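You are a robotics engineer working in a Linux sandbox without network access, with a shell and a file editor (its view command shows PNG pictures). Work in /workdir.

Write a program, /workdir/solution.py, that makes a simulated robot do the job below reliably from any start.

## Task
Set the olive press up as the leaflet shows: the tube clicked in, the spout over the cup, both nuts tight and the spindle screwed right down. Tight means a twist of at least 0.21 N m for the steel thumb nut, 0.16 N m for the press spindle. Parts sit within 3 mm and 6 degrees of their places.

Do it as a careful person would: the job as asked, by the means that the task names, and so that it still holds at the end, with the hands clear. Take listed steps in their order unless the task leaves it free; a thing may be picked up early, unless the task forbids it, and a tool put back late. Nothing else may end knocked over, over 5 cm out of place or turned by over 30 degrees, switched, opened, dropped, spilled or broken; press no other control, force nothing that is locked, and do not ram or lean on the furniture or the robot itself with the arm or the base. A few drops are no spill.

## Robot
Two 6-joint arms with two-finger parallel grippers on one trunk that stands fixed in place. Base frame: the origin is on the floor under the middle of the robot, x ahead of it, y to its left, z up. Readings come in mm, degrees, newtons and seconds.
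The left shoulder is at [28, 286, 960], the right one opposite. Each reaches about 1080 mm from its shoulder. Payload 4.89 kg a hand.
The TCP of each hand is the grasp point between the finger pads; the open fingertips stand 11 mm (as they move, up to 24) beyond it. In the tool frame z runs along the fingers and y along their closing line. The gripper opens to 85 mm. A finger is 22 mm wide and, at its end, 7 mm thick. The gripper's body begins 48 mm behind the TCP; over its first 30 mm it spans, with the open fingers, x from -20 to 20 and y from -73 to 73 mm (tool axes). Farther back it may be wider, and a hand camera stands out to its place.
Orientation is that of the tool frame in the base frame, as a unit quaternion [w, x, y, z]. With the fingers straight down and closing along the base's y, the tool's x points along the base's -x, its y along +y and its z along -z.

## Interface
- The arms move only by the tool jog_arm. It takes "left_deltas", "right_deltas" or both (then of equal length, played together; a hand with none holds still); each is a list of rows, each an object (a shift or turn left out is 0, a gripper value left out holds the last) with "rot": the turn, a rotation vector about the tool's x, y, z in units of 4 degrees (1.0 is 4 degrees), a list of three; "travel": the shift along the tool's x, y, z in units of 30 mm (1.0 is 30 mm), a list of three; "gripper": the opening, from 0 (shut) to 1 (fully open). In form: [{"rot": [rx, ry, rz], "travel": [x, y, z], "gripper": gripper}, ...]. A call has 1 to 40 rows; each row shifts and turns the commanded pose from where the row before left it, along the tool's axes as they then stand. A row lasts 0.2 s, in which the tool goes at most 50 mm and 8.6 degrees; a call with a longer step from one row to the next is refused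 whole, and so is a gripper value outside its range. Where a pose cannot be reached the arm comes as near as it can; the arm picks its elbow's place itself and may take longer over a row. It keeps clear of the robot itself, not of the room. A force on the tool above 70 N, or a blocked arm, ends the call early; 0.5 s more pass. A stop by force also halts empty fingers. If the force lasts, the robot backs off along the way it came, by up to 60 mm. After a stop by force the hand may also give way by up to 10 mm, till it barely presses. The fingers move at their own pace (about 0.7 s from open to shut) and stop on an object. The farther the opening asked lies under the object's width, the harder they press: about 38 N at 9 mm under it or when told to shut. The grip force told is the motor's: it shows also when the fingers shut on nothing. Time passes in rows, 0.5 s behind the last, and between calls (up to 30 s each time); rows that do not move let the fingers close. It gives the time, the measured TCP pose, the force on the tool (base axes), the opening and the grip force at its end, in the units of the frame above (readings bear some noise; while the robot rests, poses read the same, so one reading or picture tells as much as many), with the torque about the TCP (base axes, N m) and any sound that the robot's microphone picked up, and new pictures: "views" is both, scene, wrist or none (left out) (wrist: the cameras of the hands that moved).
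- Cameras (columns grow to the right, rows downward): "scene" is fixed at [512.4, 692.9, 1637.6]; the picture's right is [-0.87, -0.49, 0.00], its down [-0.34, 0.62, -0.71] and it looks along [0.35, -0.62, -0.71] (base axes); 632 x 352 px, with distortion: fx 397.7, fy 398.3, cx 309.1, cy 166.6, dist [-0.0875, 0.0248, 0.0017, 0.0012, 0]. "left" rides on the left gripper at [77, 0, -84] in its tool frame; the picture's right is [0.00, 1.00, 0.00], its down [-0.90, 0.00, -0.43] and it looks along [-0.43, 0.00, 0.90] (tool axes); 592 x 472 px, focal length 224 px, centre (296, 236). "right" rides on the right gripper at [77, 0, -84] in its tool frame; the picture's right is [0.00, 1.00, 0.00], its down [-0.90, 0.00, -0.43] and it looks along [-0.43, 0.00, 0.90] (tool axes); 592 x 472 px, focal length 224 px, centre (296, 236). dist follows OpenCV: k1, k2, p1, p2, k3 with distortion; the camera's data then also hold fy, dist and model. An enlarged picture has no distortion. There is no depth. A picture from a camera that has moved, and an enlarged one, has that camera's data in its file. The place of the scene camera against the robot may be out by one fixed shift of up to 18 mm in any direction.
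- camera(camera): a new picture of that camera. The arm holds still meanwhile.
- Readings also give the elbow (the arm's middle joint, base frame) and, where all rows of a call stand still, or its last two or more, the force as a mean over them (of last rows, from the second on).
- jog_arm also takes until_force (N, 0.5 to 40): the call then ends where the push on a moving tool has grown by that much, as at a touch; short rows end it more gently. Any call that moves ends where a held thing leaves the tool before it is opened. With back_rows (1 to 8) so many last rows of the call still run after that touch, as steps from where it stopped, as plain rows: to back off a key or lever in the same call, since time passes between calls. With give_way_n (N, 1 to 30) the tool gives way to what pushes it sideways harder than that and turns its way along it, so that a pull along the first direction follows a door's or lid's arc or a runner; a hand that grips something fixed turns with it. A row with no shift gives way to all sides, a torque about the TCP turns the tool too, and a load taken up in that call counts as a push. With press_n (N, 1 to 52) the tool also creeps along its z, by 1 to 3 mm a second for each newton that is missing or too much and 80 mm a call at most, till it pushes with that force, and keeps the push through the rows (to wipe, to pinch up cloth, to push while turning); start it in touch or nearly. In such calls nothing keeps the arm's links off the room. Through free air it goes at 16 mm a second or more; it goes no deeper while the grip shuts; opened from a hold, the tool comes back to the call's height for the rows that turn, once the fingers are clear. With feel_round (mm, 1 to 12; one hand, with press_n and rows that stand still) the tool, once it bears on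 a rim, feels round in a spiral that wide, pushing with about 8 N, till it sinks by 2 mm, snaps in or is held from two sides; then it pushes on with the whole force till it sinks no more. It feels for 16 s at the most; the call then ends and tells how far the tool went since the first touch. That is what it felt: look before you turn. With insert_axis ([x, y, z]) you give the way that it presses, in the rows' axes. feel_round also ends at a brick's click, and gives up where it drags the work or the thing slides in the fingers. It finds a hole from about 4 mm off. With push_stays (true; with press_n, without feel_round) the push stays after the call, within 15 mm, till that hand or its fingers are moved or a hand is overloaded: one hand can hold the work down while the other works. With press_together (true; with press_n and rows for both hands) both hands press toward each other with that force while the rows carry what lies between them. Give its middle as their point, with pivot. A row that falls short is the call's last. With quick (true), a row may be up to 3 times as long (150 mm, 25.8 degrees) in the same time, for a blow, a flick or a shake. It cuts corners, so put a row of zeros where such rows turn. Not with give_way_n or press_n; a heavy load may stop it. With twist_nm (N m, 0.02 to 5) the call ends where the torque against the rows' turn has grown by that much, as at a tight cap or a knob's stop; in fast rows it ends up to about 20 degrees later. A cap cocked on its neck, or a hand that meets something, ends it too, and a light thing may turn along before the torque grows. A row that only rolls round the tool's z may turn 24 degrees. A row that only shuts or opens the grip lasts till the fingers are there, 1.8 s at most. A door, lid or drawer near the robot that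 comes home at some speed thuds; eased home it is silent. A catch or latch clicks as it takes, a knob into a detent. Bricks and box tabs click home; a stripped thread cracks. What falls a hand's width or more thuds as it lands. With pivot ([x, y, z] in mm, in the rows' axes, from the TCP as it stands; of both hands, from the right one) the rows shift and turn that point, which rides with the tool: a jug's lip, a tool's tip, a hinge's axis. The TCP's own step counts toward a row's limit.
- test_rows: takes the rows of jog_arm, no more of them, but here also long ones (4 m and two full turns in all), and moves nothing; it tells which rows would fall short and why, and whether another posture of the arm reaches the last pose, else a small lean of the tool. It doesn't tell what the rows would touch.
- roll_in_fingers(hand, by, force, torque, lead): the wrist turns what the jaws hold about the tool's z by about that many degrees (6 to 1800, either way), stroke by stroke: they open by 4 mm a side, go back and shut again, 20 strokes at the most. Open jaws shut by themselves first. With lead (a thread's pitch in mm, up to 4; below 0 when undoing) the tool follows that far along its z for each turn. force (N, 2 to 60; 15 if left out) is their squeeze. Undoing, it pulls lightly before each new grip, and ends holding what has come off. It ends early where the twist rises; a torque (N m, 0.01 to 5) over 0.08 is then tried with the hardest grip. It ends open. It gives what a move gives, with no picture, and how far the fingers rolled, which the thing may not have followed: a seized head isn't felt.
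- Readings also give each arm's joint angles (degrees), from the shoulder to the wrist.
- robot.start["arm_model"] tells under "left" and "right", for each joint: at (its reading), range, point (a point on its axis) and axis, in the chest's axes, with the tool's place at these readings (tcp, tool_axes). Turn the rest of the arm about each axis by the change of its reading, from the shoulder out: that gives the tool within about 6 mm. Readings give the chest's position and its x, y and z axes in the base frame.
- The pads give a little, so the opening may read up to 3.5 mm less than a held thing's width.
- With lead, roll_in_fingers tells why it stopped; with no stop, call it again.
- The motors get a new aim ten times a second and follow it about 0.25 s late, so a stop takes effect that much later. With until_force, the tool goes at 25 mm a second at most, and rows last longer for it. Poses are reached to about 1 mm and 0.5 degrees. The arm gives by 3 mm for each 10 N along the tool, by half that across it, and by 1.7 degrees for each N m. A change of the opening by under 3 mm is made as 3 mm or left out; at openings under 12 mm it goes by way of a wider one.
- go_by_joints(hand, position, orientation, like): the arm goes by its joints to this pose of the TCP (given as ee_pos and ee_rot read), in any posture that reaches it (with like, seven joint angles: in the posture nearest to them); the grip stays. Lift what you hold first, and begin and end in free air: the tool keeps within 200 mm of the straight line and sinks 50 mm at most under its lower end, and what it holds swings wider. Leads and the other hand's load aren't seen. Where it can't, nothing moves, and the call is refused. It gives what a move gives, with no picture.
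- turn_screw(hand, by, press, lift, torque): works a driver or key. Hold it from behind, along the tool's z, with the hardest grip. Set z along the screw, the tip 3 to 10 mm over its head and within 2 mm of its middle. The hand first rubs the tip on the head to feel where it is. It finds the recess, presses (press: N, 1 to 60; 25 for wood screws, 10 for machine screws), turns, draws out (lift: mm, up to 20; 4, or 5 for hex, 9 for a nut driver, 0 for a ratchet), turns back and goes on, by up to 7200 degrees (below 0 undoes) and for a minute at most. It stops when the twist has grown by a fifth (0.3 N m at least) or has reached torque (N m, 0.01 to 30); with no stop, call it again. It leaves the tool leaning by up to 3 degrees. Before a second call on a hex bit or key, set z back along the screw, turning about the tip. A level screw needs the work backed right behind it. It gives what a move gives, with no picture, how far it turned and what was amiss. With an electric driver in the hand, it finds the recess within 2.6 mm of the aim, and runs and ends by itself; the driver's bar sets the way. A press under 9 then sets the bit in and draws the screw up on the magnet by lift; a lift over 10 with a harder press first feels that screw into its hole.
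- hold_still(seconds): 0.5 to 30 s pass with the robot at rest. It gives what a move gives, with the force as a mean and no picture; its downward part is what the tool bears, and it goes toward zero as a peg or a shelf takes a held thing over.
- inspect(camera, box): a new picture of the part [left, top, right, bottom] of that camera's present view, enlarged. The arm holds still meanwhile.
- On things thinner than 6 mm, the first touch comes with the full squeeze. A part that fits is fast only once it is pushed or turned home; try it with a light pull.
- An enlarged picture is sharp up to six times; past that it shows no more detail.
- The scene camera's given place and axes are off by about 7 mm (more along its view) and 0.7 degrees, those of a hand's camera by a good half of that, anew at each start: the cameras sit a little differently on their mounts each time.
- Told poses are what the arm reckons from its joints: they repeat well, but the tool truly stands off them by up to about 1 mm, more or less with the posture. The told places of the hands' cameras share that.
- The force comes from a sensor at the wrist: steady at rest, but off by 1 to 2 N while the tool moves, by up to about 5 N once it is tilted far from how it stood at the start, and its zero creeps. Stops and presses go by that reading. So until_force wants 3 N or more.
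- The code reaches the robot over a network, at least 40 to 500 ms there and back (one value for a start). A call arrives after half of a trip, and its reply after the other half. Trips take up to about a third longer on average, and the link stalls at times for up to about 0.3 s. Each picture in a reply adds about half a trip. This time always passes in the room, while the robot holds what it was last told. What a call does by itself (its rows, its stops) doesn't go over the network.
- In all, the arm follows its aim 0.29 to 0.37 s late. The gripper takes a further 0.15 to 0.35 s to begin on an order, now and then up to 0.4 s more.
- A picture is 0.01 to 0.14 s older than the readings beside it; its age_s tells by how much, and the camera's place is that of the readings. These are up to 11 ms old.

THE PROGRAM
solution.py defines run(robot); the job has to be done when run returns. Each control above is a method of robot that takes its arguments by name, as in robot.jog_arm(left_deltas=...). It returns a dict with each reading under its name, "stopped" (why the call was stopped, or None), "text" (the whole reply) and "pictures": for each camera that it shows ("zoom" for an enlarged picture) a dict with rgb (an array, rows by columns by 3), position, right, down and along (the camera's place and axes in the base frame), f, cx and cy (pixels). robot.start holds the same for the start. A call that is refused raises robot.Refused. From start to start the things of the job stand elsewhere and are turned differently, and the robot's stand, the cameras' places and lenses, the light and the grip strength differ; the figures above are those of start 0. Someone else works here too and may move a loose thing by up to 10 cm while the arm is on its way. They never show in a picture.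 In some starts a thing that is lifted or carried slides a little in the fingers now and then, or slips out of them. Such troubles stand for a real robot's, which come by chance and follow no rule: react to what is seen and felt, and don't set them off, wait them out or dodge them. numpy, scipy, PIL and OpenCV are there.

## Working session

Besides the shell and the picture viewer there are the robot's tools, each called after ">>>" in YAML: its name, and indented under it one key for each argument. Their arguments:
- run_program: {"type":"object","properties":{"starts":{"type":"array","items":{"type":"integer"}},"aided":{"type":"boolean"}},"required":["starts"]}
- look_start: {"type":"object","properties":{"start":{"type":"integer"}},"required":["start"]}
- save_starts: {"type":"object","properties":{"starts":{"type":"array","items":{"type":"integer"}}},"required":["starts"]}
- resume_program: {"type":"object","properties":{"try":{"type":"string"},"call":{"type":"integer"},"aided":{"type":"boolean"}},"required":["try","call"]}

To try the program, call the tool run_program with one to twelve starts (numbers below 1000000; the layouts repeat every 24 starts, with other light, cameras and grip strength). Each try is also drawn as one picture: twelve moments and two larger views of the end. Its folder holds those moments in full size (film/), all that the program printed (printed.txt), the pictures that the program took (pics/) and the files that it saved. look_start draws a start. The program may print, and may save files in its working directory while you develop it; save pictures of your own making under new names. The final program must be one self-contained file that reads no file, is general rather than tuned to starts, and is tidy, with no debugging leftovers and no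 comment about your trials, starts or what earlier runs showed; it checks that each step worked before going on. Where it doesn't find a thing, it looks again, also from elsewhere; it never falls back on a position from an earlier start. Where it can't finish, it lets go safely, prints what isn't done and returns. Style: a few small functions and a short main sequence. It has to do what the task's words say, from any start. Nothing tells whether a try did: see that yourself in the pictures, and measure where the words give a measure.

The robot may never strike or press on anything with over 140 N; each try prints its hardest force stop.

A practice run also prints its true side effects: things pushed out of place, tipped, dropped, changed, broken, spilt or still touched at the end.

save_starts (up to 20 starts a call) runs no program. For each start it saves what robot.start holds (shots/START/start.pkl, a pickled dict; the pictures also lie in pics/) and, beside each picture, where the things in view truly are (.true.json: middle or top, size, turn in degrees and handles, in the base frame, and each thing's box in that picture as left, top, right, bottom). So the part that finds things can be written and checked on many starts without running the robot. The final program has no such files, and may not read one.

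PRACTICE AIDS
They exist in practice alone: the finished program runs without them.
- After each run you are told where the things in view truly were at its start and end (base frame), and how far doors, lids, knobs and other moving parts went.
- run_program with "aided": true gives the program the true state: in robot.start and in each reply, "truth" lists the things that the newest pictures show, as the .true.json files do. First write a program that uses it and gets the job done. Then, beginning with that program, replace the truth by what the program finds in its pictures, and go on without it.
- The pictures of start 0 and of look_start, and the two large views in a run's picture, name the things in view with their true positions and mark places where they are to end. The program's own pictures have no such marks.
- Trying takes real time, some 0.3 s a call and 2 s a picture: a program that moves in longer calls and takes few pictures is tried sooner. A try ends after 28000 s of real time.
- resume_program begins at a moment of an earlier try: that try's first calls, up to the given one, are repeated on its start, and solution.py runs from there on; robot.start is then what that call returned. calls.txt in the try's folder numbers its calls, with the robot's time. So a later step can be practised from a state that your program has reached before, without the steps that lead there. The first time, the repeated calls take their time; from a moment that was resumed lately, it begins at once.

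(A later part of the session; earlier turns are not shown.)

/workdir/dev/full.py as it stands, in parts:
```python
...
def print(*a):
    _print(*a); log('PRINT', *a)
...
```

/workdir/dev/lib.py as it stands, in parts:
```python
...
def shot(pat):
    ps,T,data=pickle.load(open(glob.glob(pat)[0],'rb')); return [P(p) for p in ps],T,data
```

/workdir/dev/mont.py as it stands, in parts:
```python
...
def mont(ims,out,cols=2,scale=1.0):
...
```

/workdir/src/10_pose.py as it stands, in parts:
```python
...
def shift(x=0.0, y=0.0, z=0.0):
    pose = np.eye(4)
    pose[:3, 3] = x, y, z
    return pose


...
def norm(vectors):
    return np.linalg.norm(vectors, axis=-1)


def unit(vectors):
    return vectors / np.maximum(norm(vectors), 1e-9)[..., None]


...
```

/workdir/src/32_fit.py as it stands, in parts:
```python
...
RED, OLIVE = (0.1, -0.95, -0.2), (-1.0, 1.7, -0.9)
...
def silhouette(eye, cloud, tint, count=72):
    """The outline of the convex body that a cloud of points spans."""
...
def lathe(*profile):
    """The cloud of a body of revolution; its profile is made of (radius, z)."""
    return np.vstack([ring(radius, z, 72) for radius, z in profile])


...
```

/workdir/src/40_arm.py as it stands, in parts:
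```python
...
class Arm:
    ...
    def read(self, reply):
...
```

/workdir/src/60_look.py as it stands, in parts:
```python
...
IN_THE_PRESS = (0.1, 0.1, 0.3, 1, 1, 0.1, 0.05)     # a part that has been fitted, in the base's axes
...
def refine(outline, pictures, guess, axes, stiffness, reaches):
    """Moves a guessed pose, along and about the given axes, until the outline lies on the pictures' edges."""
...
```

```bash
cd /workdir && for s in 50 53 56; do echo "=== $s"; grep -nE "STATE|TROUBLE|sits|hold|lower|stray|left the tool|grip |touch" runs/032_start$s/log.txt | sed -n '/3tube/,$p' | cut -c1-220 | head -48; done
```

```text
=== 50
50:[156 348s] STATE 3tube
54:[177 383s] sits tube [-0.25  1.05  0.5   0.25  0.03  0.  ] 0.83 [(871, 51, 845, 173, 0)]
59:[195 428s] grip mat 9.90 [ 1.   2.2 -0.9]
60:[200 440s] hold mat [-0.38 -0.16  0.74 -0.19 -0.   -0.01] 0.72
70:[212 462s] lower [-0.37 -0.22  0.03] [-0.2 -0.4  0.4] [-0.28  0.07]
71:[221 482s] sits mat [-1.3  -1.71  0.18  0.07  0.04  0.  ] 0.39 [(869, 50, 819, 89, 180)]
72:[221 482s] STATE 4mat
77:[238 523s] grip mat 9.90 [ 0.3  1.  -0.2]
78:[244 537s] hold mat [ 1.37 -0.16  1.73  0.06  0.   -0.27] 0.76
88:[256 559s] lower [ 0.2  -0.   -0.69] [-0.3  0.   0.3] [-0.2   0.13]
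89:[265 580s] sits mat [-2.13 -0.94 -1.74 -0.04 -0.21  0.  ] 0.39 [(870, 50, 829, 63, 180)]
90:[265 580s] STATE 5mat
95:[283 626s] grip disc 3.90 [-0.3  0.8  0.2]
96:[289 640s] hold disc [ 7.06  4.82  0.23  0.62 -0.    0.08] 0.88
102:[300 660s] lower [-1.23  1.81 13.48] [-2.1  2.2  4.4] [-0.55  0.52]
103:[304 663s] hold disc [ 3.32  1.73 -0.1   0.11 -0.   -0.02] 0.87
106:[311 677s] lower [ 0.2  -0.19 22.15] [-0.7 -0.4  5.4] [-0.02  0.  ]
107:[315 680s] hold disc [-2.07 -0.91 -0.07 -0.01 -0.    0.02] 0.91
111:[322 693s] lower [-0.92  0.5  18.73] [-2.9  1.7  5.1] [-0.15  0.38]
112:[326 696s] hold disc [-1.04 -0.89  0.07  0.02  0.   -0.01] 0.84
118:[335 713s] lower [-0.12  1.24 12.94] [-1.4  2.4  5.3] [0.02 0.43]
119:[339 716s] hold disc [ 0.15  0.05  0.04 -0.    0.   -0.03] 0.83
125:[347 731s] lower [-1.17  0.19 13.69] [-3.2  1.   4.6] [-0.13  0.23]
126:[351 735s] hold disc [ 2.59  1.43 -0.3  -0.07  0.   -0.05] 0.83
129:[356 744s] lower [-0.14 -0.13 22.1 ] [-0.2 -0.6  4.7] [-0.05  0.  ]
131:[357 746s] TROUBLE the disc would not go into its place [(876, 44, 891, -5, 0)]
136:[371 776s] lower [-0.35 -0.29 14.7 ] [-0.6  0.6  4.1] [ 0.03 -0.  ]
137:[373 781s] STATE stray373
142:[396 840s] stray disc 14 [580. 684. 772.] -> [573.77 679.3  779.63] [-0.47  0.88 -0.02] 0.11373048 [(1423, -212, 752, -110, 0)]
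143:[405 861s] stray disc 14 [580. 642. 772.] -> [578.67 647.61 779.56] [ 0.85 -0.53 -0.06] 0.096567355 [(1423, -212, 752, -110, 0)]
144:[414 881s] stray disc 14 [580. 600. 772.] -> [567.96 603.53 797.31] [ 0.97 -0.02  0.25] 0.023985082 [(1423, -212, 752, -110, 0)]
146:[424 904s] stray disc 14 [ 931. -336.  790.] -> [ 937.28 -336.46  784.54] [-0.49  0.87 -0.01] 0.041006822 [(1423, -212, 752, -110, 0)]
155:[447 979s] TROUBLE the disc was not found [(1423, -212, 752, -110, 0)]
156:[447 979s] STATE stray447
160:[468 1039s] stray disc 14 [1084. -138.  814.] -> [1095.95 -134.92  795.41] [ 0.1  -0.99  0.04] 0.35 [(1423, -212, 752, -110, 0)]
161:[477 1056s] stray disc 14 [1096. -114.  766.] -> [1088.95 -111.18  788.24] [-0.8  -0.4   0.45] 0.38 [(1423, -212, 752, -110, 0)]
162:[486 1074s] stray disc 14 [1099. -126.  760.] -> [1106.75 -125.56  770.33] [-0.66 -0.71  0.23] 0.39 [(1423, -212, 752, -110, 0)]
163:[495 1092s] stray disc 14 [1087. -144.  856.] -> [1079.63 -153.49  876.14] [ 0.54 -0.84 -0.08] 0.41 [(1423, -212, 752, -110, 0)]
171:[518 1167s] TROUBLE the disc was not found [(1423, -212, 752, -110, 0)]
172:[518 1167s] STATE stray518
175:[540 1223s] stray disc 14 [1087. -450.  748.] -> [1089.43 -449.84  747.78] [ 0.21 -0.09 -0.97] 0.13752715 [(1423, -212, 752, -110, 0)]
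176:[549 1241s] stray disc 14 [1099. -102.  766.] -> [1097.73 -109.77  777.84] [ 0.57  0.79 -0.22] 0.39 [(1423, -212, 752, -110, 0)]
177:[558 1261s] stray disc 14 [1051. -384.  748.] -> [1051.92 -378.7   753.4 ] [-1.   -0.06 -0.06] 0.20242307 [(1423, -212, 752, -110, 0)]
178:[567 1282s] stray disc 14 [1072. -420.  748.] -> [1062.27 -412.9   758.56] [ 0.97 -0.11 -0.22] 0.12287207 [(1423, -212, 752, -110, 0)]
186:[590 1356s] TROUBLE the disc was not found [(1423, -212, 752, -110, 0)]
187:[590 1356s] STATE stray590
190:[611 1412s] stray disc 14 [ 934. -336.  796.] -> [ 940.15 -337.93  782.02] [ 0.03  1.   -0.07] 0.05110565 [(1423, -212, 752, -110, 0)]
191:[620 1433s] stray disc 14 [ 985. -336.  748.] -> [ 975.07 -344.08  764.86] [0.56 0.82 0.11] 0.041667968 [(1423, -212, 752, -110, 0)]
=== 53
50:[147 278s] STATE 3tube
53:[165 301s] sits tube [-0.08  0.1   0.1   0.29  0.43  0.  ] 0.94 [(872, 1, 845, 148, 0)]
58:[185 339s] grip mat 10.00 [-0.7 -0.5  2.4]
59:[190 350s] hold mat [ 0.77  0.18  0.43  0.18 -0.   -0.22] 0.89
69:[203 368s] lower [0.38 0.07 0.39] [0.  0.3 0.9] [0.37 0.08]
70:[212 386s] sits mat [ 0.92 -1.37  1.21 -0.03  0.27 -0.  ] 0.22 [(870, 0, 819, -1, 0)]
72:[212 386s] TROUBLE the mat does not sit right [(870, 0, 819, -1, 0), (932, -389, 806, 0, 90), (933, -337, 806, 0, 90), (933, -233, 806, 0, 90)]
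73:[212 386s] STATE stray212
76:[232 427s] stray mat 15 [ 932.95 -337.34  807.  ] -> [ 931.6  -336.97  806.43] [-0.  1. -0.] 0.67 [(870, 0, 819, -1, 0), (932, -389, 806, 0, 90), (933, -337, 806, 0, 90), (933, -233, 806, 0, 90)]
78:[243 454s] grip mat 10.00 [-0.9 -1.   1.6]
79:[249 467s] hold mat [ 0.97  0.63 -0.05  0.14  0.   -0.11] 0.89
89:[261 483s] lower [ 0.07  0.22 -0.11] [-0.6  0.5 -0.7] [-0.4   0.52]
90:[270 502s] sits mat [-0.58 -0.55  6.81 -0.16  0.35 -0.  ] 0.31 [(871, -1, 829, -3, 0), (871, 1, 819, -1, 0)]
91:[270 502s] STATE 4mat
96:[291 542s] grip mat 10.00 [-0.3 -1.5  1.2]
97:[297 556s] hold mat [1.66 0.41 1.3  0.11 0.   0.02] 0.87
107:[309 572s] lower [0.06 0.05 0.15] [-0.1  0.6  0.4] [0.27 0.45]
108:[318 593s] sits mat [-3.14  0.1  -1.5   0.13  0.03  0.  ] 0.24 [(870, 0, 839, 5, 0), (871, -1, 829, -3, 0)]
110:[318 593s] TROUBLE the mat does not sit right [(870, 0, 839, 5, 0), (871, -1, 829, -3, 0), (871, 1, 819, -1, 0), (933, -233, 808, 0, 90)]
111:[318 593s] STATE stray318
115:[338 636s] stray mat 14 [874. -18. 820.] -> [867.71   1.05 831.2 ] [-0.25  0.04  0.97] 0.34 [(870, 0, 839, 5, 0), (871, -1, 829, -3, 0), (871, 1, 819, -1, 0), (933, -233, 808, 0, 90)]
116:[348 656s] stray mat 14 [886.  24. 820.] -> [863.87  11.   842.64] [ 0.05 -0.12 -0.99] 0.37 [(870, 0, 839, 5, 0), (871, -1, 829, -3, 0), (871, 1, 819, -1, 0), (933, -233, 808, 0, 90)]
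117:[357 672s] stray mat 14 [850.   6. 844.] -> [867.81  -0.61 832.4 ] [ 0.25 -0.02 -0.97] 0.49 [(870, 0, 839, 5, 0), (871, -1, 829, -3, 0), (871, 1, 819, -1, 0), (933, -233, 808, 0, 90)]
118:[367 692s] stray mat 14 [880. -24. 862.] -> [883.46  -6.99 841.58] [-0.92  0.03  0.39] 0.26 [(870, 0, 839, 5, 0), (871, -1, 829, -3, 0), (871, 1, 819, -1, 0), (933, -233, 808, 0, 90)]
123:[384 732s] grip mat 10.00 [-0.9 -1.9  2.3]
124:[389 742s] hold mat [-0.5   1.   -0.44  0.13 -0.    0.27] 0.87
134:[400 757s] lower [-0.09 -0.28  2.39] [-0.9  0.2  3.5] [ 0.22 -0.02]
135:[404 760s] hold mat [ 0.32  0.02 -0.34  0.02 -0.   -0.  ] 0.79
145:[420 781s] lower [ 0.26 -0.38  2.42] [-0.7 -0.1  6.5] [-0.25 -0.1 ]
146:[424 784s] hold mat [ 0.14  0.17  0.16  0.08 -0.    0.05] 0.79
156:[439 805s] lower [0.02 0.02 2.61] [-1.4 -0.1  4. ] [-0.78 -0.23]
157:[443 808s] hold mat [-0.35 -0.17 -0.41  0.08 -0.    0.02] 0.78
167:[459 829s] lower [ 0.85 -0.09  2.45] [-0.4 -0.3  7.2] [0.88 0.03]
168:[463 832s] hold mat [ 0.14  0.04  0.52 -0.03 -0.    0.06] 0.79
178:[479 854s] lower [0.02 0.19 2.69] [-0.8  0.3  4.5] [0.13 0.37]
179:[483 856s] hold mat [ 0.1  -0.13 -0.15  0.05  0.    0.01] 0.79
189:[499 878s] lower [-0.86  0.    2.57] [-1.3 -0.7  4.8] [-0.33 -0.2 ]
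191:[500 880s] TROUBLE the mat would not go into its place [(871, 0, 829, -3, 0), (871, 0, 839, 5, 0), (871, 1, 897, -15, 0), (872, 1, 819, -1, 0)]
202:[516 905s] lower [-0.84  0.08 -0.51] [-1.8 -0.3  6.5] [-1.38 -0.03]
203:[518 909s] STATE stray518
206:[542 962s] stray mat 14 [880.   0. 826.] -> [868.37  -1.41 830.44] [ 0.29  0.   -0.96] 0.45 [(871, 0, 829, -3, 0), (871, 0, 839, 5, 0), (872, 1, 819, -1, 0), (935, -233, 808, 0, 90)]
207:[552 981s] stray mat 14 [880. -30. 814.] -> [886.97 -14.23 805.59] [-0.65  0.22  0.73] 0.23 [(871, 0, 829, -3, 0), (871, 0, 839, 5, 0), (872, 1, 819, -1, 0), (935, -233, 808, 0, 90)]
208:[562 999s] stray mat 14 [892.  18. 814.] -> [881.28  10.7  840.05] [-0.12 -0.12 -0.99] 0.34 [(871, 0, 829, -3, 0), (871, 0, 839, 5, 0), (872, 1, 819, -1, 0), (935, -233, 808, 0, 90)]
209:[572 1020s] stray mat 14 [883. -24. 868.] -> [882.66 -30.79 851.47] [ 0.12 -0.97  0.2 ] 0.19 [(871, 0, 829, -3, 0), (871, 0, 839, 5, 0), (872, 1, 819, -1, 0), (935, -233, 808, 0, 90)]
214:[589 1059s] grip mat 10.00 [ 0.  -1.   2.2]
215:[594 1069s] hold mat [-0.52  0.95 -2.56 -0.2   0.   -0.11] 0.85
225:[607 1086s] lower [0.21 0.21 2.48] [-0.3  0.4  5.4] [0.22 0.43]
226:[611 1089s] hold mat [-0.4  -0.46  0.14  0.01 -0.    0.16] 0.79
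=== 56
52:[158 357s] STATE 3tube
55:[181 394s] sits tube [ 0.54 -0.67 -0.37 -0.06  0.57 -0.  ] 0.92 [(922, -50, 845, 171, 0)]
60:[198 435s] grip mat 10.10 [-0.5  1.2  0.4]
61:[204 450s] hold mat [-4.89  0.06  1.42  0.14  0.   -0.01] 0.87
71:[215 469s] lower [0.4  0.31 0.38] [0.4 0.1 0.1] [0.53 0.23]
72:[224 490s] sits mat [ 1.5  -0.86  3.24  0.22  0.25  0.  ] 0.19 [(920, -51, 819, 0, 0)]
74:[224 490s] TROUBLE the mat does not sit right [(910, -283, 806, 2, 90), (915, -387, 806, 2, 90), (917, -439, 806, 2, 90), (920, -51, 819, 0, 0)]
75:[224 490s] STATE stray224
80:[244 538s] stray mat 14 [931. -48. 820.] -> [918.66 -52.46 831.2 ] [-0.27  0.03  0.96] 0.30 [(910, -283, 806, 2, 90), (915, -387, 806, 2, 90), (917, -439, 806, 2, 90), (920, -51, 819, 0, 0)]
81:[253 557s] stray mat 14 [928. -18. 814.] -> [916.05 -29.67 825.1 ] [-0.31  0.17  0.94] 0.33 [(910, -283, 806, 2, 90), (915, -387, 806, 2, 90), (917, -439, 806, 2, 90), (920, -51, 819, 0, 0)]
82:[262 576s] stray mat 14 [940. -24. 814.] -> [928.77 -22.95 837.7 ] [-0.09 -0.34 -0.93] 0.23 [(910, -283, 806, 2, 90), (915, -387, 806, 2, 90), (917, -439, 806, 2, 90), (920, -51, 819, 0, 0)]
84:[272 598s] stray mat 14 [940. -96. 814.] -> [912.94 -82.51 833.06] [-0.36 -0.87  0.32] 0.26 [(910, -283, 806, 2, 90), (915, -387, 806, 2, 90), (917, -439, 806, 2, 90), (920, -51, 819, 0, 0)]
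90:[288 642s] grip mat 10.10 [-1.2  0.8  0.6]
91:[293 653s] hold mat [-11.16   0.71   2.65  -0.09  -0.    -0.21] 0.91
101:[306 676s] lower [-0.56  0.25 -0.46] [-0.5  0.1  0.4] [-0.63  0.27]
102:[315 697s] sits mat [-1.29  0.18  6.4   0.24  0.33  0.  ] 0.31 [(920, -51, 819, 0, 0), (920, -51, 829, -21, 0)]
103:[315 697s] STATE 4mat
108:[333 740s] grip mat 10.10 [-0.1  1.6  0.6]
109:[338 751s] hold mat [-2.53  1.1  -1.69 -0.03  0.   -0.04] 0.85
119:[349 771s] lower [ 0.16 -0.03 -0.58] [0.  0.1 0.1] [0.08 0.3 ]
120:[358 792s] sits mat [-3.12  0.16 -1.66  0.2  -0.05 -0.  ] 0.27 [(920, -51, 829, -21, 0), (920, -51, 839, -26, 0)]
121:[358 792s] STATE 5mat
126:[375 834s] grip disc 4.00 [-1.   0.7  0.5]
127:[380 846s] hold disc [-2.6  -0.15  0.7   0.32  0.    0.2 ] 0.91
137:[395 873s] lower [0.5  0.46 0.15] [0.  0.  0.3] [0.18 0.15]
138:[404 894s] sits disc [-3.52 -2.96  9.55 -0.02 -0.06  0.  ] 0.96 [(918, -53, 846, 4, 0)]
140:[404 894s] TROUBLE the disc does not sit right [(918, -53, 846, 4, 0)]
141:[404 894s] STATE stray404
145:[425 947s] stray disc 14 [922. -60. 844.] -> [918.57 -52.99 846.21] [-0.  0.  1.] 0.93 [(918, -53, 846, 4, 0)]
146:[425 947s] sits disc [-4.08 -2.79 10.21 -0.03 -0.07  0.18] 0.93 [(918, -53, 846, 4, 0)]
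148:[425 947s] TROUBLE there is no way to take the disc [(918, -53, 846, 4, 0)]
149:[425 947s] STATE stray425
152:[446 1005s] stray disc 14 [922. -60. 844.] -> [918.73 -53.03 845.94] [-0.  0.  1.] 0.91 [(918, -53, 846, 4, 0)]
153:[446 1005s] sits disc [-3.92 -2.82  9.94 -0.06 -0.17  0.74] 0.91 [(918, -53, 846, 4, 0)]
155:[446 1005s] TROUBLE there is no way to take the disc [(918, -53, 846, 4, 0)]
156:[446 1005s] STATE stray446
159:[467 1067s] stray disc 14 [922. -60. 844.] -> [918.66 -52.96 845.94] [-0.  0.  1.] 0.93 [(918, -53, 846, 4, 0)]
160:[467 1067s] sits disc [-4.   -2.75  9.94 -0.03 -0.1   1.03] 0.93 [(918, -53, 846, 4, 0)]
162:[467 1067s] TROUBLE there is no way to take the disc [(918, -53, 846, 4, 0)]
163:[467 1067s] STATE stray467
168:[488 1124s] stray disc 14 [922. -60. 844.] -> [918.92 -52.84 845.8 ] [ 0. -0. -1.] 0.93 [(918, -53, 846, 4, 0)]
169:[488 1124s] sits disc [-3.74 -2.64  9.8  -0.01 -0.14  1.01] 0.93 [(918, -53, 846, 4, 0)]
171:[488 1124s] TROUBLE there is no way to take the disc [(918, -53, 846, 4, 0)]
172:[488 1124s] STATE stray488
175:[509 1180s] stray disc 14 [919. -60. 844.] -> [918.82 -52.88 845.92] [-0. -0.  1.] 0.94 [(918, -53, 846, 4, 0)]
176:[509 1180s] sits disc [-3.84 -2.68  9.92  0.03 -0.1   1.01] 0.94 [(918, -53, 846, 4, 0)]
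178:[509 1180s] TROUBLE there is no way to take the disc [(918, -53, 846, 4, 0)]
179:[509 1180s] STATE stray509
```

```bash
cd /workdir && sed -n '/STATE 9block/,$p' runs/032_start52/log.txt | cut -c1-260 | head -50
```

```text
[444 889s] STATE 9block
[450 896s] round left beam [1050.  363.] 0.89;
[451 896s] closer beam [1050.83  362.38  740.  ] 0.94520545
[451 896s] plan beam left plan_shift 78.67 [ -5.  77.  27. 124.  86.  80.] [-10.  43.  98. 162.  86.  80.]
[455 908s] seen beam [-0.45  0.01 -0.   -0.    0.    0.05] 0.71875435
[459 916s]    TEXT stopped in row 1 (left hand): the held thing left the tool; the commanded pose is now the measured one
[459 916s]    at [1042.   363.6  780.9] [-1.9, -0.4, 0.8] 25.20
[459 916s] PRINT Mishap: the fingers missed the beam.
[459 916s] TROUBLE the fingers missed the beam [(1058, 362, 752, -95, 0)]
[465 926s] round left beam [1057.  362.] 0.85;
[466 926s] closer beam [1057.85  362.09  740.  ] 0.9543379
[466 926s] plan beam left plan_shift 77.05 [ -5.  79.  23. 122.  86.  81.] [-10.  43.  98. 162.  86.  80.]
[470 939s] seen beam [ 0.17 -0.24 -0.   -0.    0.    0.09] 0.7390542
[477 952s]    TEXT stopped in row 1 (left hand): the held thing left the tool; the commanded pose is now the measured one
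[477 952s]    at [1050.4  361.8  780.3] [-1.1, -0.6, 0.4] 28.00
[477 952s] PRINT Mishap: the fingers missed the beam.
[477 952s] TROUBLE the fingers missed the beam [(1070, 361, 752, -95, 0)]
[483 962s] round left beam [1069.  361.] 0.96; spindle [936. 661.] 0.16;
[484 962s] closer beam [1069.32  360.99  740.  ] 0.98630136
[484 962s] PRINT Mishap: there is no way to take the beam.
[484 962s] TROUBLE there is no way to take the beam [(1070, 361, 752, -95, 0)]
[486 970s] round left beam [1069.  361.] 0.95;
[487 970s] closer beam [1069.32  361.03  740.  ] 0.98630136
[487 970s] PRINT Mishap: there is no way to take the beam.
[487 970s] TROUBLE there is no way to take the beam [(1070, 361, 752, -95, 0)]
[489 977s] round left beam [1069.  361.] 0.95;
[490 977s] closer beam [1069.32  361.    740.  ] 0.98173517
[490 977s] PRINT Mishap: there is no way to take the beam.
[490 977s] TROUBLE there is no way to take the beam [(1070, 361, 752, -95, 0)]
[492 984s] round left beam [1069.  361.] 0.94;
[493 984s] closer beam [1069.33  360.96  740.  ] 0.98630136
[493 984s] PRINT Mishap: there is no way to take the beam.
[493 984s] TROUBLE there is no way to take the beam [(1070, 361, 752, -95, 0)]
[495 991s] round left beam [1069.  361.] 0.94;
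[496 991s] closer beam [1069.32  360.99  740.  ] 0.98630136
[496 991s] PRINT Mishap: there is no way to take the beam.
[496 991s] TROUBLE there is no way to take the beam [(1070, 361, 752, -95, 0)]
[496 991s] PRINT Not done: the beam is not in its place. Still to be fitted: beam, nut, nut, spindle.
[497 999s] END
```

```bash
cd /workdir && cat dev/mont.py; python3 - <<'EOF'
import sys,glob,cv2
sys.path.insert(0,'dev')
from mont import mont
fs=sorted(glob.glob('runs/032_start50/f*hold_disc.jpg'))[:4]+sorted(glob.glob('runs/032_start56/f*hold_disc.jpg'))[:1]+sorted(glob.glob('runs/032_start49/f*hold_disc.jpg'))[:1]
print(fs)
mont([cv2.imread(f) for f in fs],'/tmp/a.png',2)
fs=[sorted(glob.glob(f'runs/032_start{s}/f*seat_mat.jpg'))[k] for s,k in ((53,0),(53,1),(53,2),(56,0),(56,1),(49,0))]
print(fs)
mont([cv2.imread(f) for f in fs],'/tmp/b.png',2)
EOF
```

```text
import sys,cv2,numpy as np,pickle
def mont(ims,out,cols=2,scale=1.0):
    ims=[cv2.resize(i,None,fx=scale,fy=scale,interpolation=cv2.INTER_CUBIC if scale>1 else cv2.INTER_AREA) if scale!=1 else i for i in ims]
    h=max(i.shape[0] for i in ims); w=max(i.shape[1] for i in ims)
    rows=(len(ims)+cols-1)//cols
    M=np.zeros((rows*h,cols*w,3),np.uint8)
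    for k,i in enumerate(ims):
        if i.ndim==2: i=cv2.cvtColor(i,cv2.COLOR_GRAY2BGR)
        M[k//cols*h:k//cols*h+i.shape[0],k%cols*w:k%cols*w+i.shape[1]]=i
    cv2.imwrite(out,M)
if __name__=='__main__':
    out,cols,scale=sys.argv[1],int(sys.argv[2]),float(sys.argv[3])
    mont([cv2.imread(f) for f in sys.argv[4:]],out,cols,scale)
['runs/032_start50/f0289_hold_disc.jpg', 'runs/032_start50/f0304_hold_disc.jpg', 'runs/032_start50/f0315_hold_disc.jpg', 'runs/032_start50/f0326_hold_disc.jpg', 'runs/032_start56/f0380_hold_disc.jpg', 'runs/032_start49/f0303_hold_disc.jpg']
['runs/032_start53/f0212_seat_mat.jpg', 'runs/032_start53/f0270_seat_mat.jpg', 'runs/032_start53/f0318_seat_mat.jpg', 'runs/032_start56/f0224_seat_mat.jpg', 'runs/032_start56/f0315_seat_mat.jpg', 'runs/032_start49/f0237_seat_mat.jpg']
```

View /tmp/a.png

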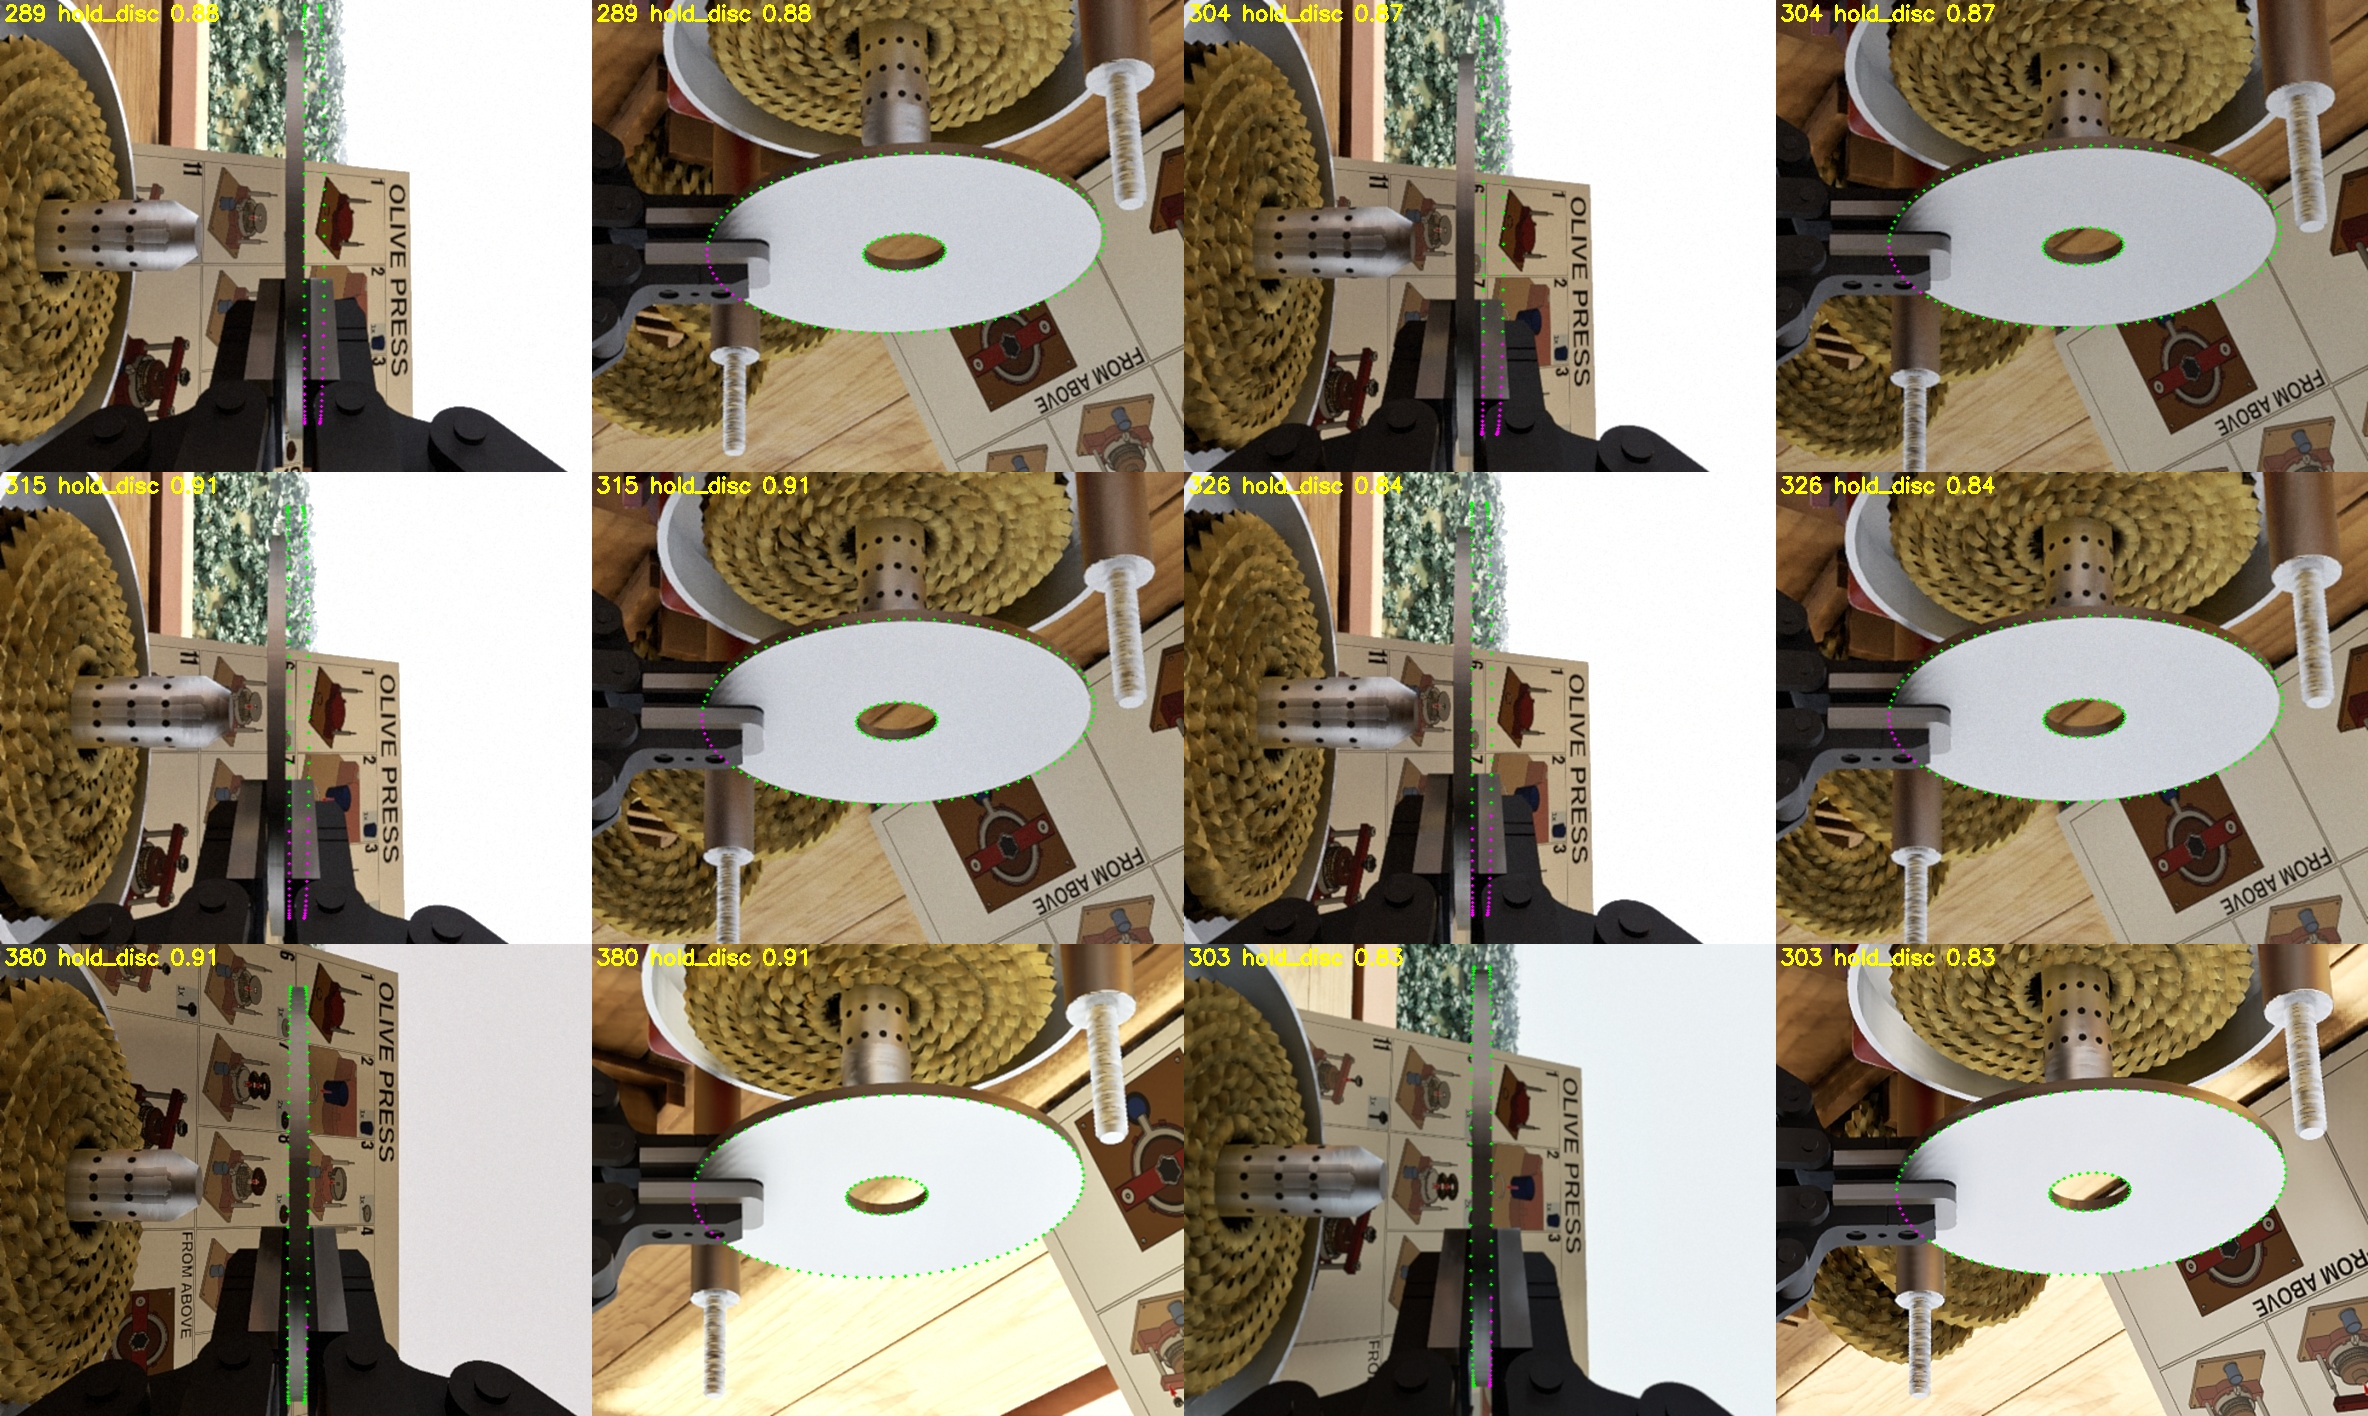

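View /tmp/b.png

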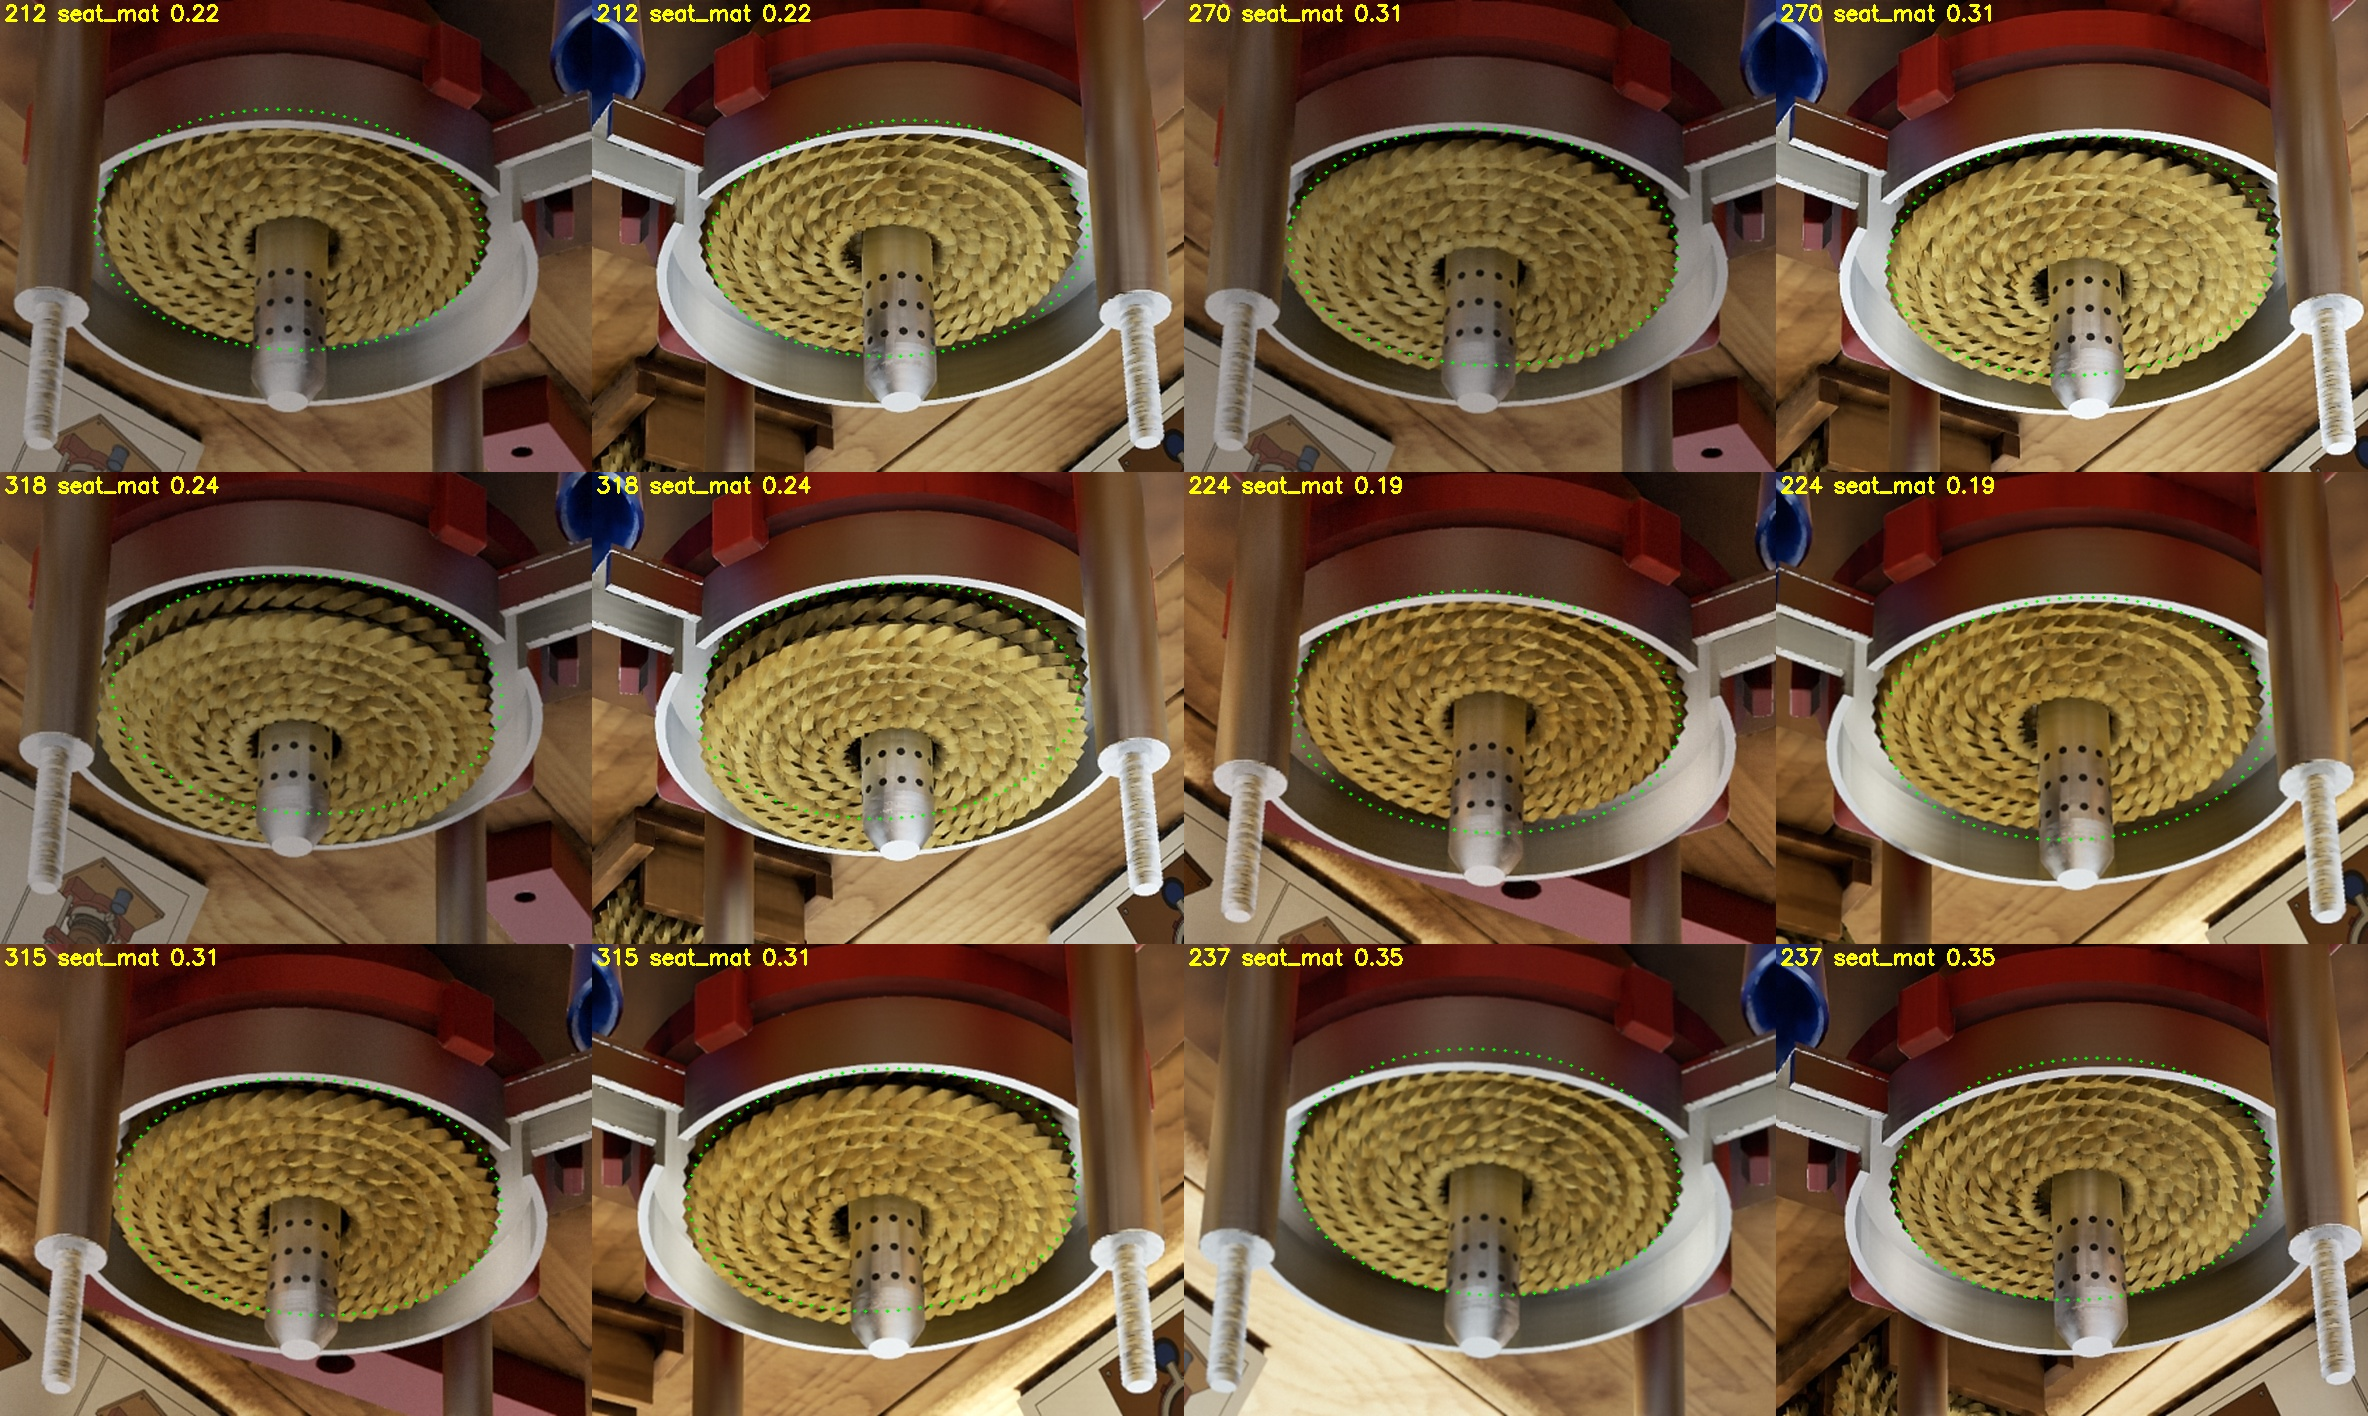

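```bash
cd /workdir && ls runs/*/f*seat_mat.pkl | wc -l; ls runs/*/f*seat_mat.pkl | cut -d/ -f2 | uniq -c | tr '\n' ';'; cat > dev/m1.py <<'EOF'
exec(open('/workdir/dev/lib.py').read())
def far(eye,lim=0.25,tint=OLIVE):
    e=silhouette(eye, lathe((55, -4.3), (58, -3), (59.2, 0), (58, 3), (55, 4.3)), tint, 120)
    return e[unit(e[:,:2])@unit(eye[:2])<lim]
for f in sorted(glob.glob('runs/02[89]*/f*seat_mat.pkl')+glob.glob('runs/03*/f*seat_mat.pkl')):
    ps,T,(guesses,axes,press,tr)=shot(f)
    ms=[t for t in tr or [] if t['name'].endswith('mat') and norm(np.array(t['centre'][:2])-press[:2,3])<30]
    top=max(ms,key=lambda t:t['centre'][2])['centre'] if ms else [0,0,0]
    out=[]
    for dz in (-10,0,10):
        g=shift(z=dz)@guesses[0]
        pose,share=refine(far,ps,g,shift(*g[:3,3]),IN_THE_PRESS,(8,5,3,2,2))
        out.append(f'{pose[:3,3]-top} {share:.2f}')
    print(f[5:22],int(guesses[0][2,3]-top[2]),int(top[2]),' | '.join(out))
EOF
python3 dev/m1.py
```

```text
41
      4 028_start0;      4 028_start1;      4 028_start10;      4 028_start13;      4 028_start8;      4 032_start49;      2 032_start50;      4 032_start51;      4 032_start52;      4 032_start53;      3 032_start56;028_start0/f0245_ 0 819 [-0.58 -1.82 -0.66] 0.81 | [-0.33 -1.93 -0.59] 0.74 | [ 8.1  -1.43 17.42] 0.33
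028_start0/f0286_ 0 829 [-0.27 -1.61 -0.9 ] 0.68 | [ 7.91 -0.94  7.49] 0.36 | [ 5.52 -1.77  9.63] 0.42
028_start0/f0379_ 0 843 [-0.03 -2.49 -0.37] 0.85 | [-0.11 -2.47 -0.24] 0.82 | [-0.15 -2.37 -0.14] 0.84
028_start0/f0419_ 0 853 [-0.37 -2.05 -0.18] 0.95 | [-0.41 -2.15 -0.09] 0.93 | [-0.34 -2.05  0.06] 0.95
028_start1/f0203_ 0 819 [-0.71 -0.7  -0.25] 0.83 | [-0.72 -0.72 -0.2 ] 0.81 | [ 7.26 -1.08 17.73] 0.35
028_start1/f0245_ 0 829 [-0.55  0.01 -0.3 ] 0.79 | [-0.51 -0.17 -0.19] 0.79 | [ 6.5  -0.46  9.38] 0.45
028_start1/f0323_ 0 843 [-0.8  -0.42  0.12] 0.88 | [-0.74 -0.41  0.22] 0.87 | [-0.8  -0.36  0.31] 0.84
028_start1/f0369_ 0 853 [-0.84 -0.74  0.14] 0.97 | [-0.87 -0.72  0.19] 0.97 | [-0.76 -0.85  0.32] 0.96
028_start10/f0229 0 819 [ 0.01 -0.44 -0.55] 0.73 | [-0.26 -0.59 -0.41] 0.74 | [ 8.67 -0.25 15.54] 0.40
028_start10/f0273 0 829 [ 0.05 -0.27 -0.85] 0.64 | [11.16  0.68  6.12] 0.43 | [10.21  1.15  7.26] 0.38
028_start10/f0365 0 843 [-0.46 -0.48 -0.24] 0.80 | [-0.44 -0.65 -0.11] 0.81 | [-0.4  -0.51 -0.02] 0.79
028_start10/f0409 0 853 [ 0.03 -0.51  0.04] 0.95 | [ 0.07 -0.42  0.12] 0.95 | [ 0.05 -0.42  0.19] 0.92
028_start13/f0207 0 819 [ 2.08 -0.77 -0.28] 0.75 | [ 1.91 -0.65 -0.21] 0.72 | [11.6  -0.39 16.7 ] 0.37
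028_start13/f0251 0 829 [ 1.19 -1.96 -0.81] 0.59 | [ 8.95 -1.46  7.75] 0.34 | [ 5.56 -1.95  9.92] 0.41
028_start13/f0338 0 843 [ 1.56 -1.19 -0.33] 0.78 | [ 1.69 -1.24 -0.25] 0.79 | [ 1.52 -1.25 -0.01] 0.75
028_start13/f0380 0 853 [ 1.52 -2.2   0.07] 0.96 | [ 1.63 -2.16  0.18] 0.97 | [-3.97  6.62  6.22] 0.54
028_start8/f0208_ 0 819 [ 0.51  0.43 -0.21] 0.82 | [ 0.51  0.55 -0.15] 0.82 | [ 8.38  1.6  17.85] 0.34
028_start8/f0254_ 0 829 [ 0.22  0.37 -0.02] 0.75 | [0.36 0.53 0.08] 0.76 | [ 6.38  2.16 10.23] 0.42
028_start8/f0336_ 0 843 [ 0.1  -0.09 -0.07] 0.87 | [0.18 0.   0.04] 0.88 | [ 0.23 -0.14  0.11] 0.88
028_start8/f0379_ 0 853 [-0.36 -0.36  0.18] 0.97 | [-0.39 -0.19  0.26] 0.96 | [-0.38 -0.45  0.33] 0.95
032_start49/f0237 0 819 [-0.6   0.07 -0.27] 0.76 | [-0.65 -0.02 -0.18] 0.75 | [ 9.25  0.87 16.73] 0.37
032_start49/f0281 0 829 [-0.65  0.05 -0.51] 0.70 | [6.16 0.3  8.49] 0.35 | [ 4.53  1.34 10.09] 0.42
032_start49/f0370 0 843 [-0.85  0.26 -0.23] 0.88 | [-0.72  0.28 -0.18] 0.86 | [-0.77  0.2  -0.02] 0.87
032_start49/f0419 0 853 [-0.75  0.08  0.08] 0.94 | [-0.73  0.14  0.15] 0.94 | [-0.8   0.22  0.34] 0.95
032_start50/f0221 0 819 [-2.01  0.06 -0.13] 0.81 | [-1.98  0.17 -0.01] 0.81 | [ 8.71  1.67 16.23] 0.43
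032_start50/f0265 0 829 [-2.09  0.01 -0.51] 0.66 | [7.51 1.51 6.41] 0.41 | [5.39 1.44 8.44] 0.42
032_start51/f0226 0 819 [ 0.38  1.39 -0.07] 0.84 | [ 0.38  1.35 -0.02] 0.83 | [10.13  1.78 17.05] 0.36
032_start51/f0271 0 829 [ 0.5   1.44 -0.25] 0.69 | [8.73 2.02 8.01] 0.36 | [6.79 1.52 9.98] 0.41
032_start51/f0367 0 843 [1.17 1.27 0.2 ] 0.87 | [1.1  1.32 0.26] 0.85 | [1.2  1.32 0.35] 0.85
032_start51/f0412 0 853 [0.69 0.92 0.13] 0.96 | [0.69 0.91 0.17] 0.95 | [0.57 0.86 0.44] 0.93
032_start52/f0214 0 819 [-0.42 -0.69 -0.58] 0.78 | [-0.44 -0.63 -0.5 ] 0.79 | [10.75 -0.7  15.51] 0.39
032_start52/f0264 0 829 [-0.42 -0.21 -0.66] 0.68 | [ 8.99 -0.42  6.89] 0.35 | [5.12 0.58 9.71] 0.38
032_start52/f0355 0 843 [ 0.19  0.01 -0.38] 0.84 | [ 0.2  -0.07 -0.26] 0.84 | [ 0.23  0.   -0.17] 0.82
032_start52/f0401 0 853 [ 0.18 -1.12 -0.15] 0.95 | [ 0.21 -1.01 -0.04] 0.97 | [ 0.16 -1.21  0.09] 0.93
032_start53/f0212 0 819 [-1.86 -0.63 -0.33] 0.77 | [-1.8  -0.62 -0.23] 0.80 | [ 7.14  1.74 17.32] 0.35
032_start53/f0270 -10 829 [ -1.34   2.99 -16.22] 0.13 | [-1.92  0.89 -0.74] 0.56 | [6.71 1.71 6.86] 0.36
032_start53/f0318 -10 839 [ -0.18   1.04 -18.43] 0.09 | [-0.91  0.09  0.34] 0.67 | [-1.03  0.07  0.56] 0.66
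032_start53/f0635 -20 849 [  0.1    2.37 -27.87] 0.11 | [ -1.28  -0.36 -16.53] 0.07 | [-1.64  0.45 -0.1 ] 0.92
032_start56/f0224 0 819 [ 1.41 -0.71 -0.89] 0.75 | [ 1.27 -0.96 -0.86] 0.73 | [ 8.83  1.3  17.66] 0.35
032_start56/f0315 -10 829 [  1.44  -0.17 -16.42] 0.19 | [ 1.31 -0.98 -0.82] 0.68 | [8.09 0.91 8.54] 0.38
032_start56/f0358 -10 839 [  1.41  -0.49 -16.7 ] 0.16 | [ 1.55 -1.16  0.54] 0.62 | [ 1.57 -1.13  0.64] 0.62
```

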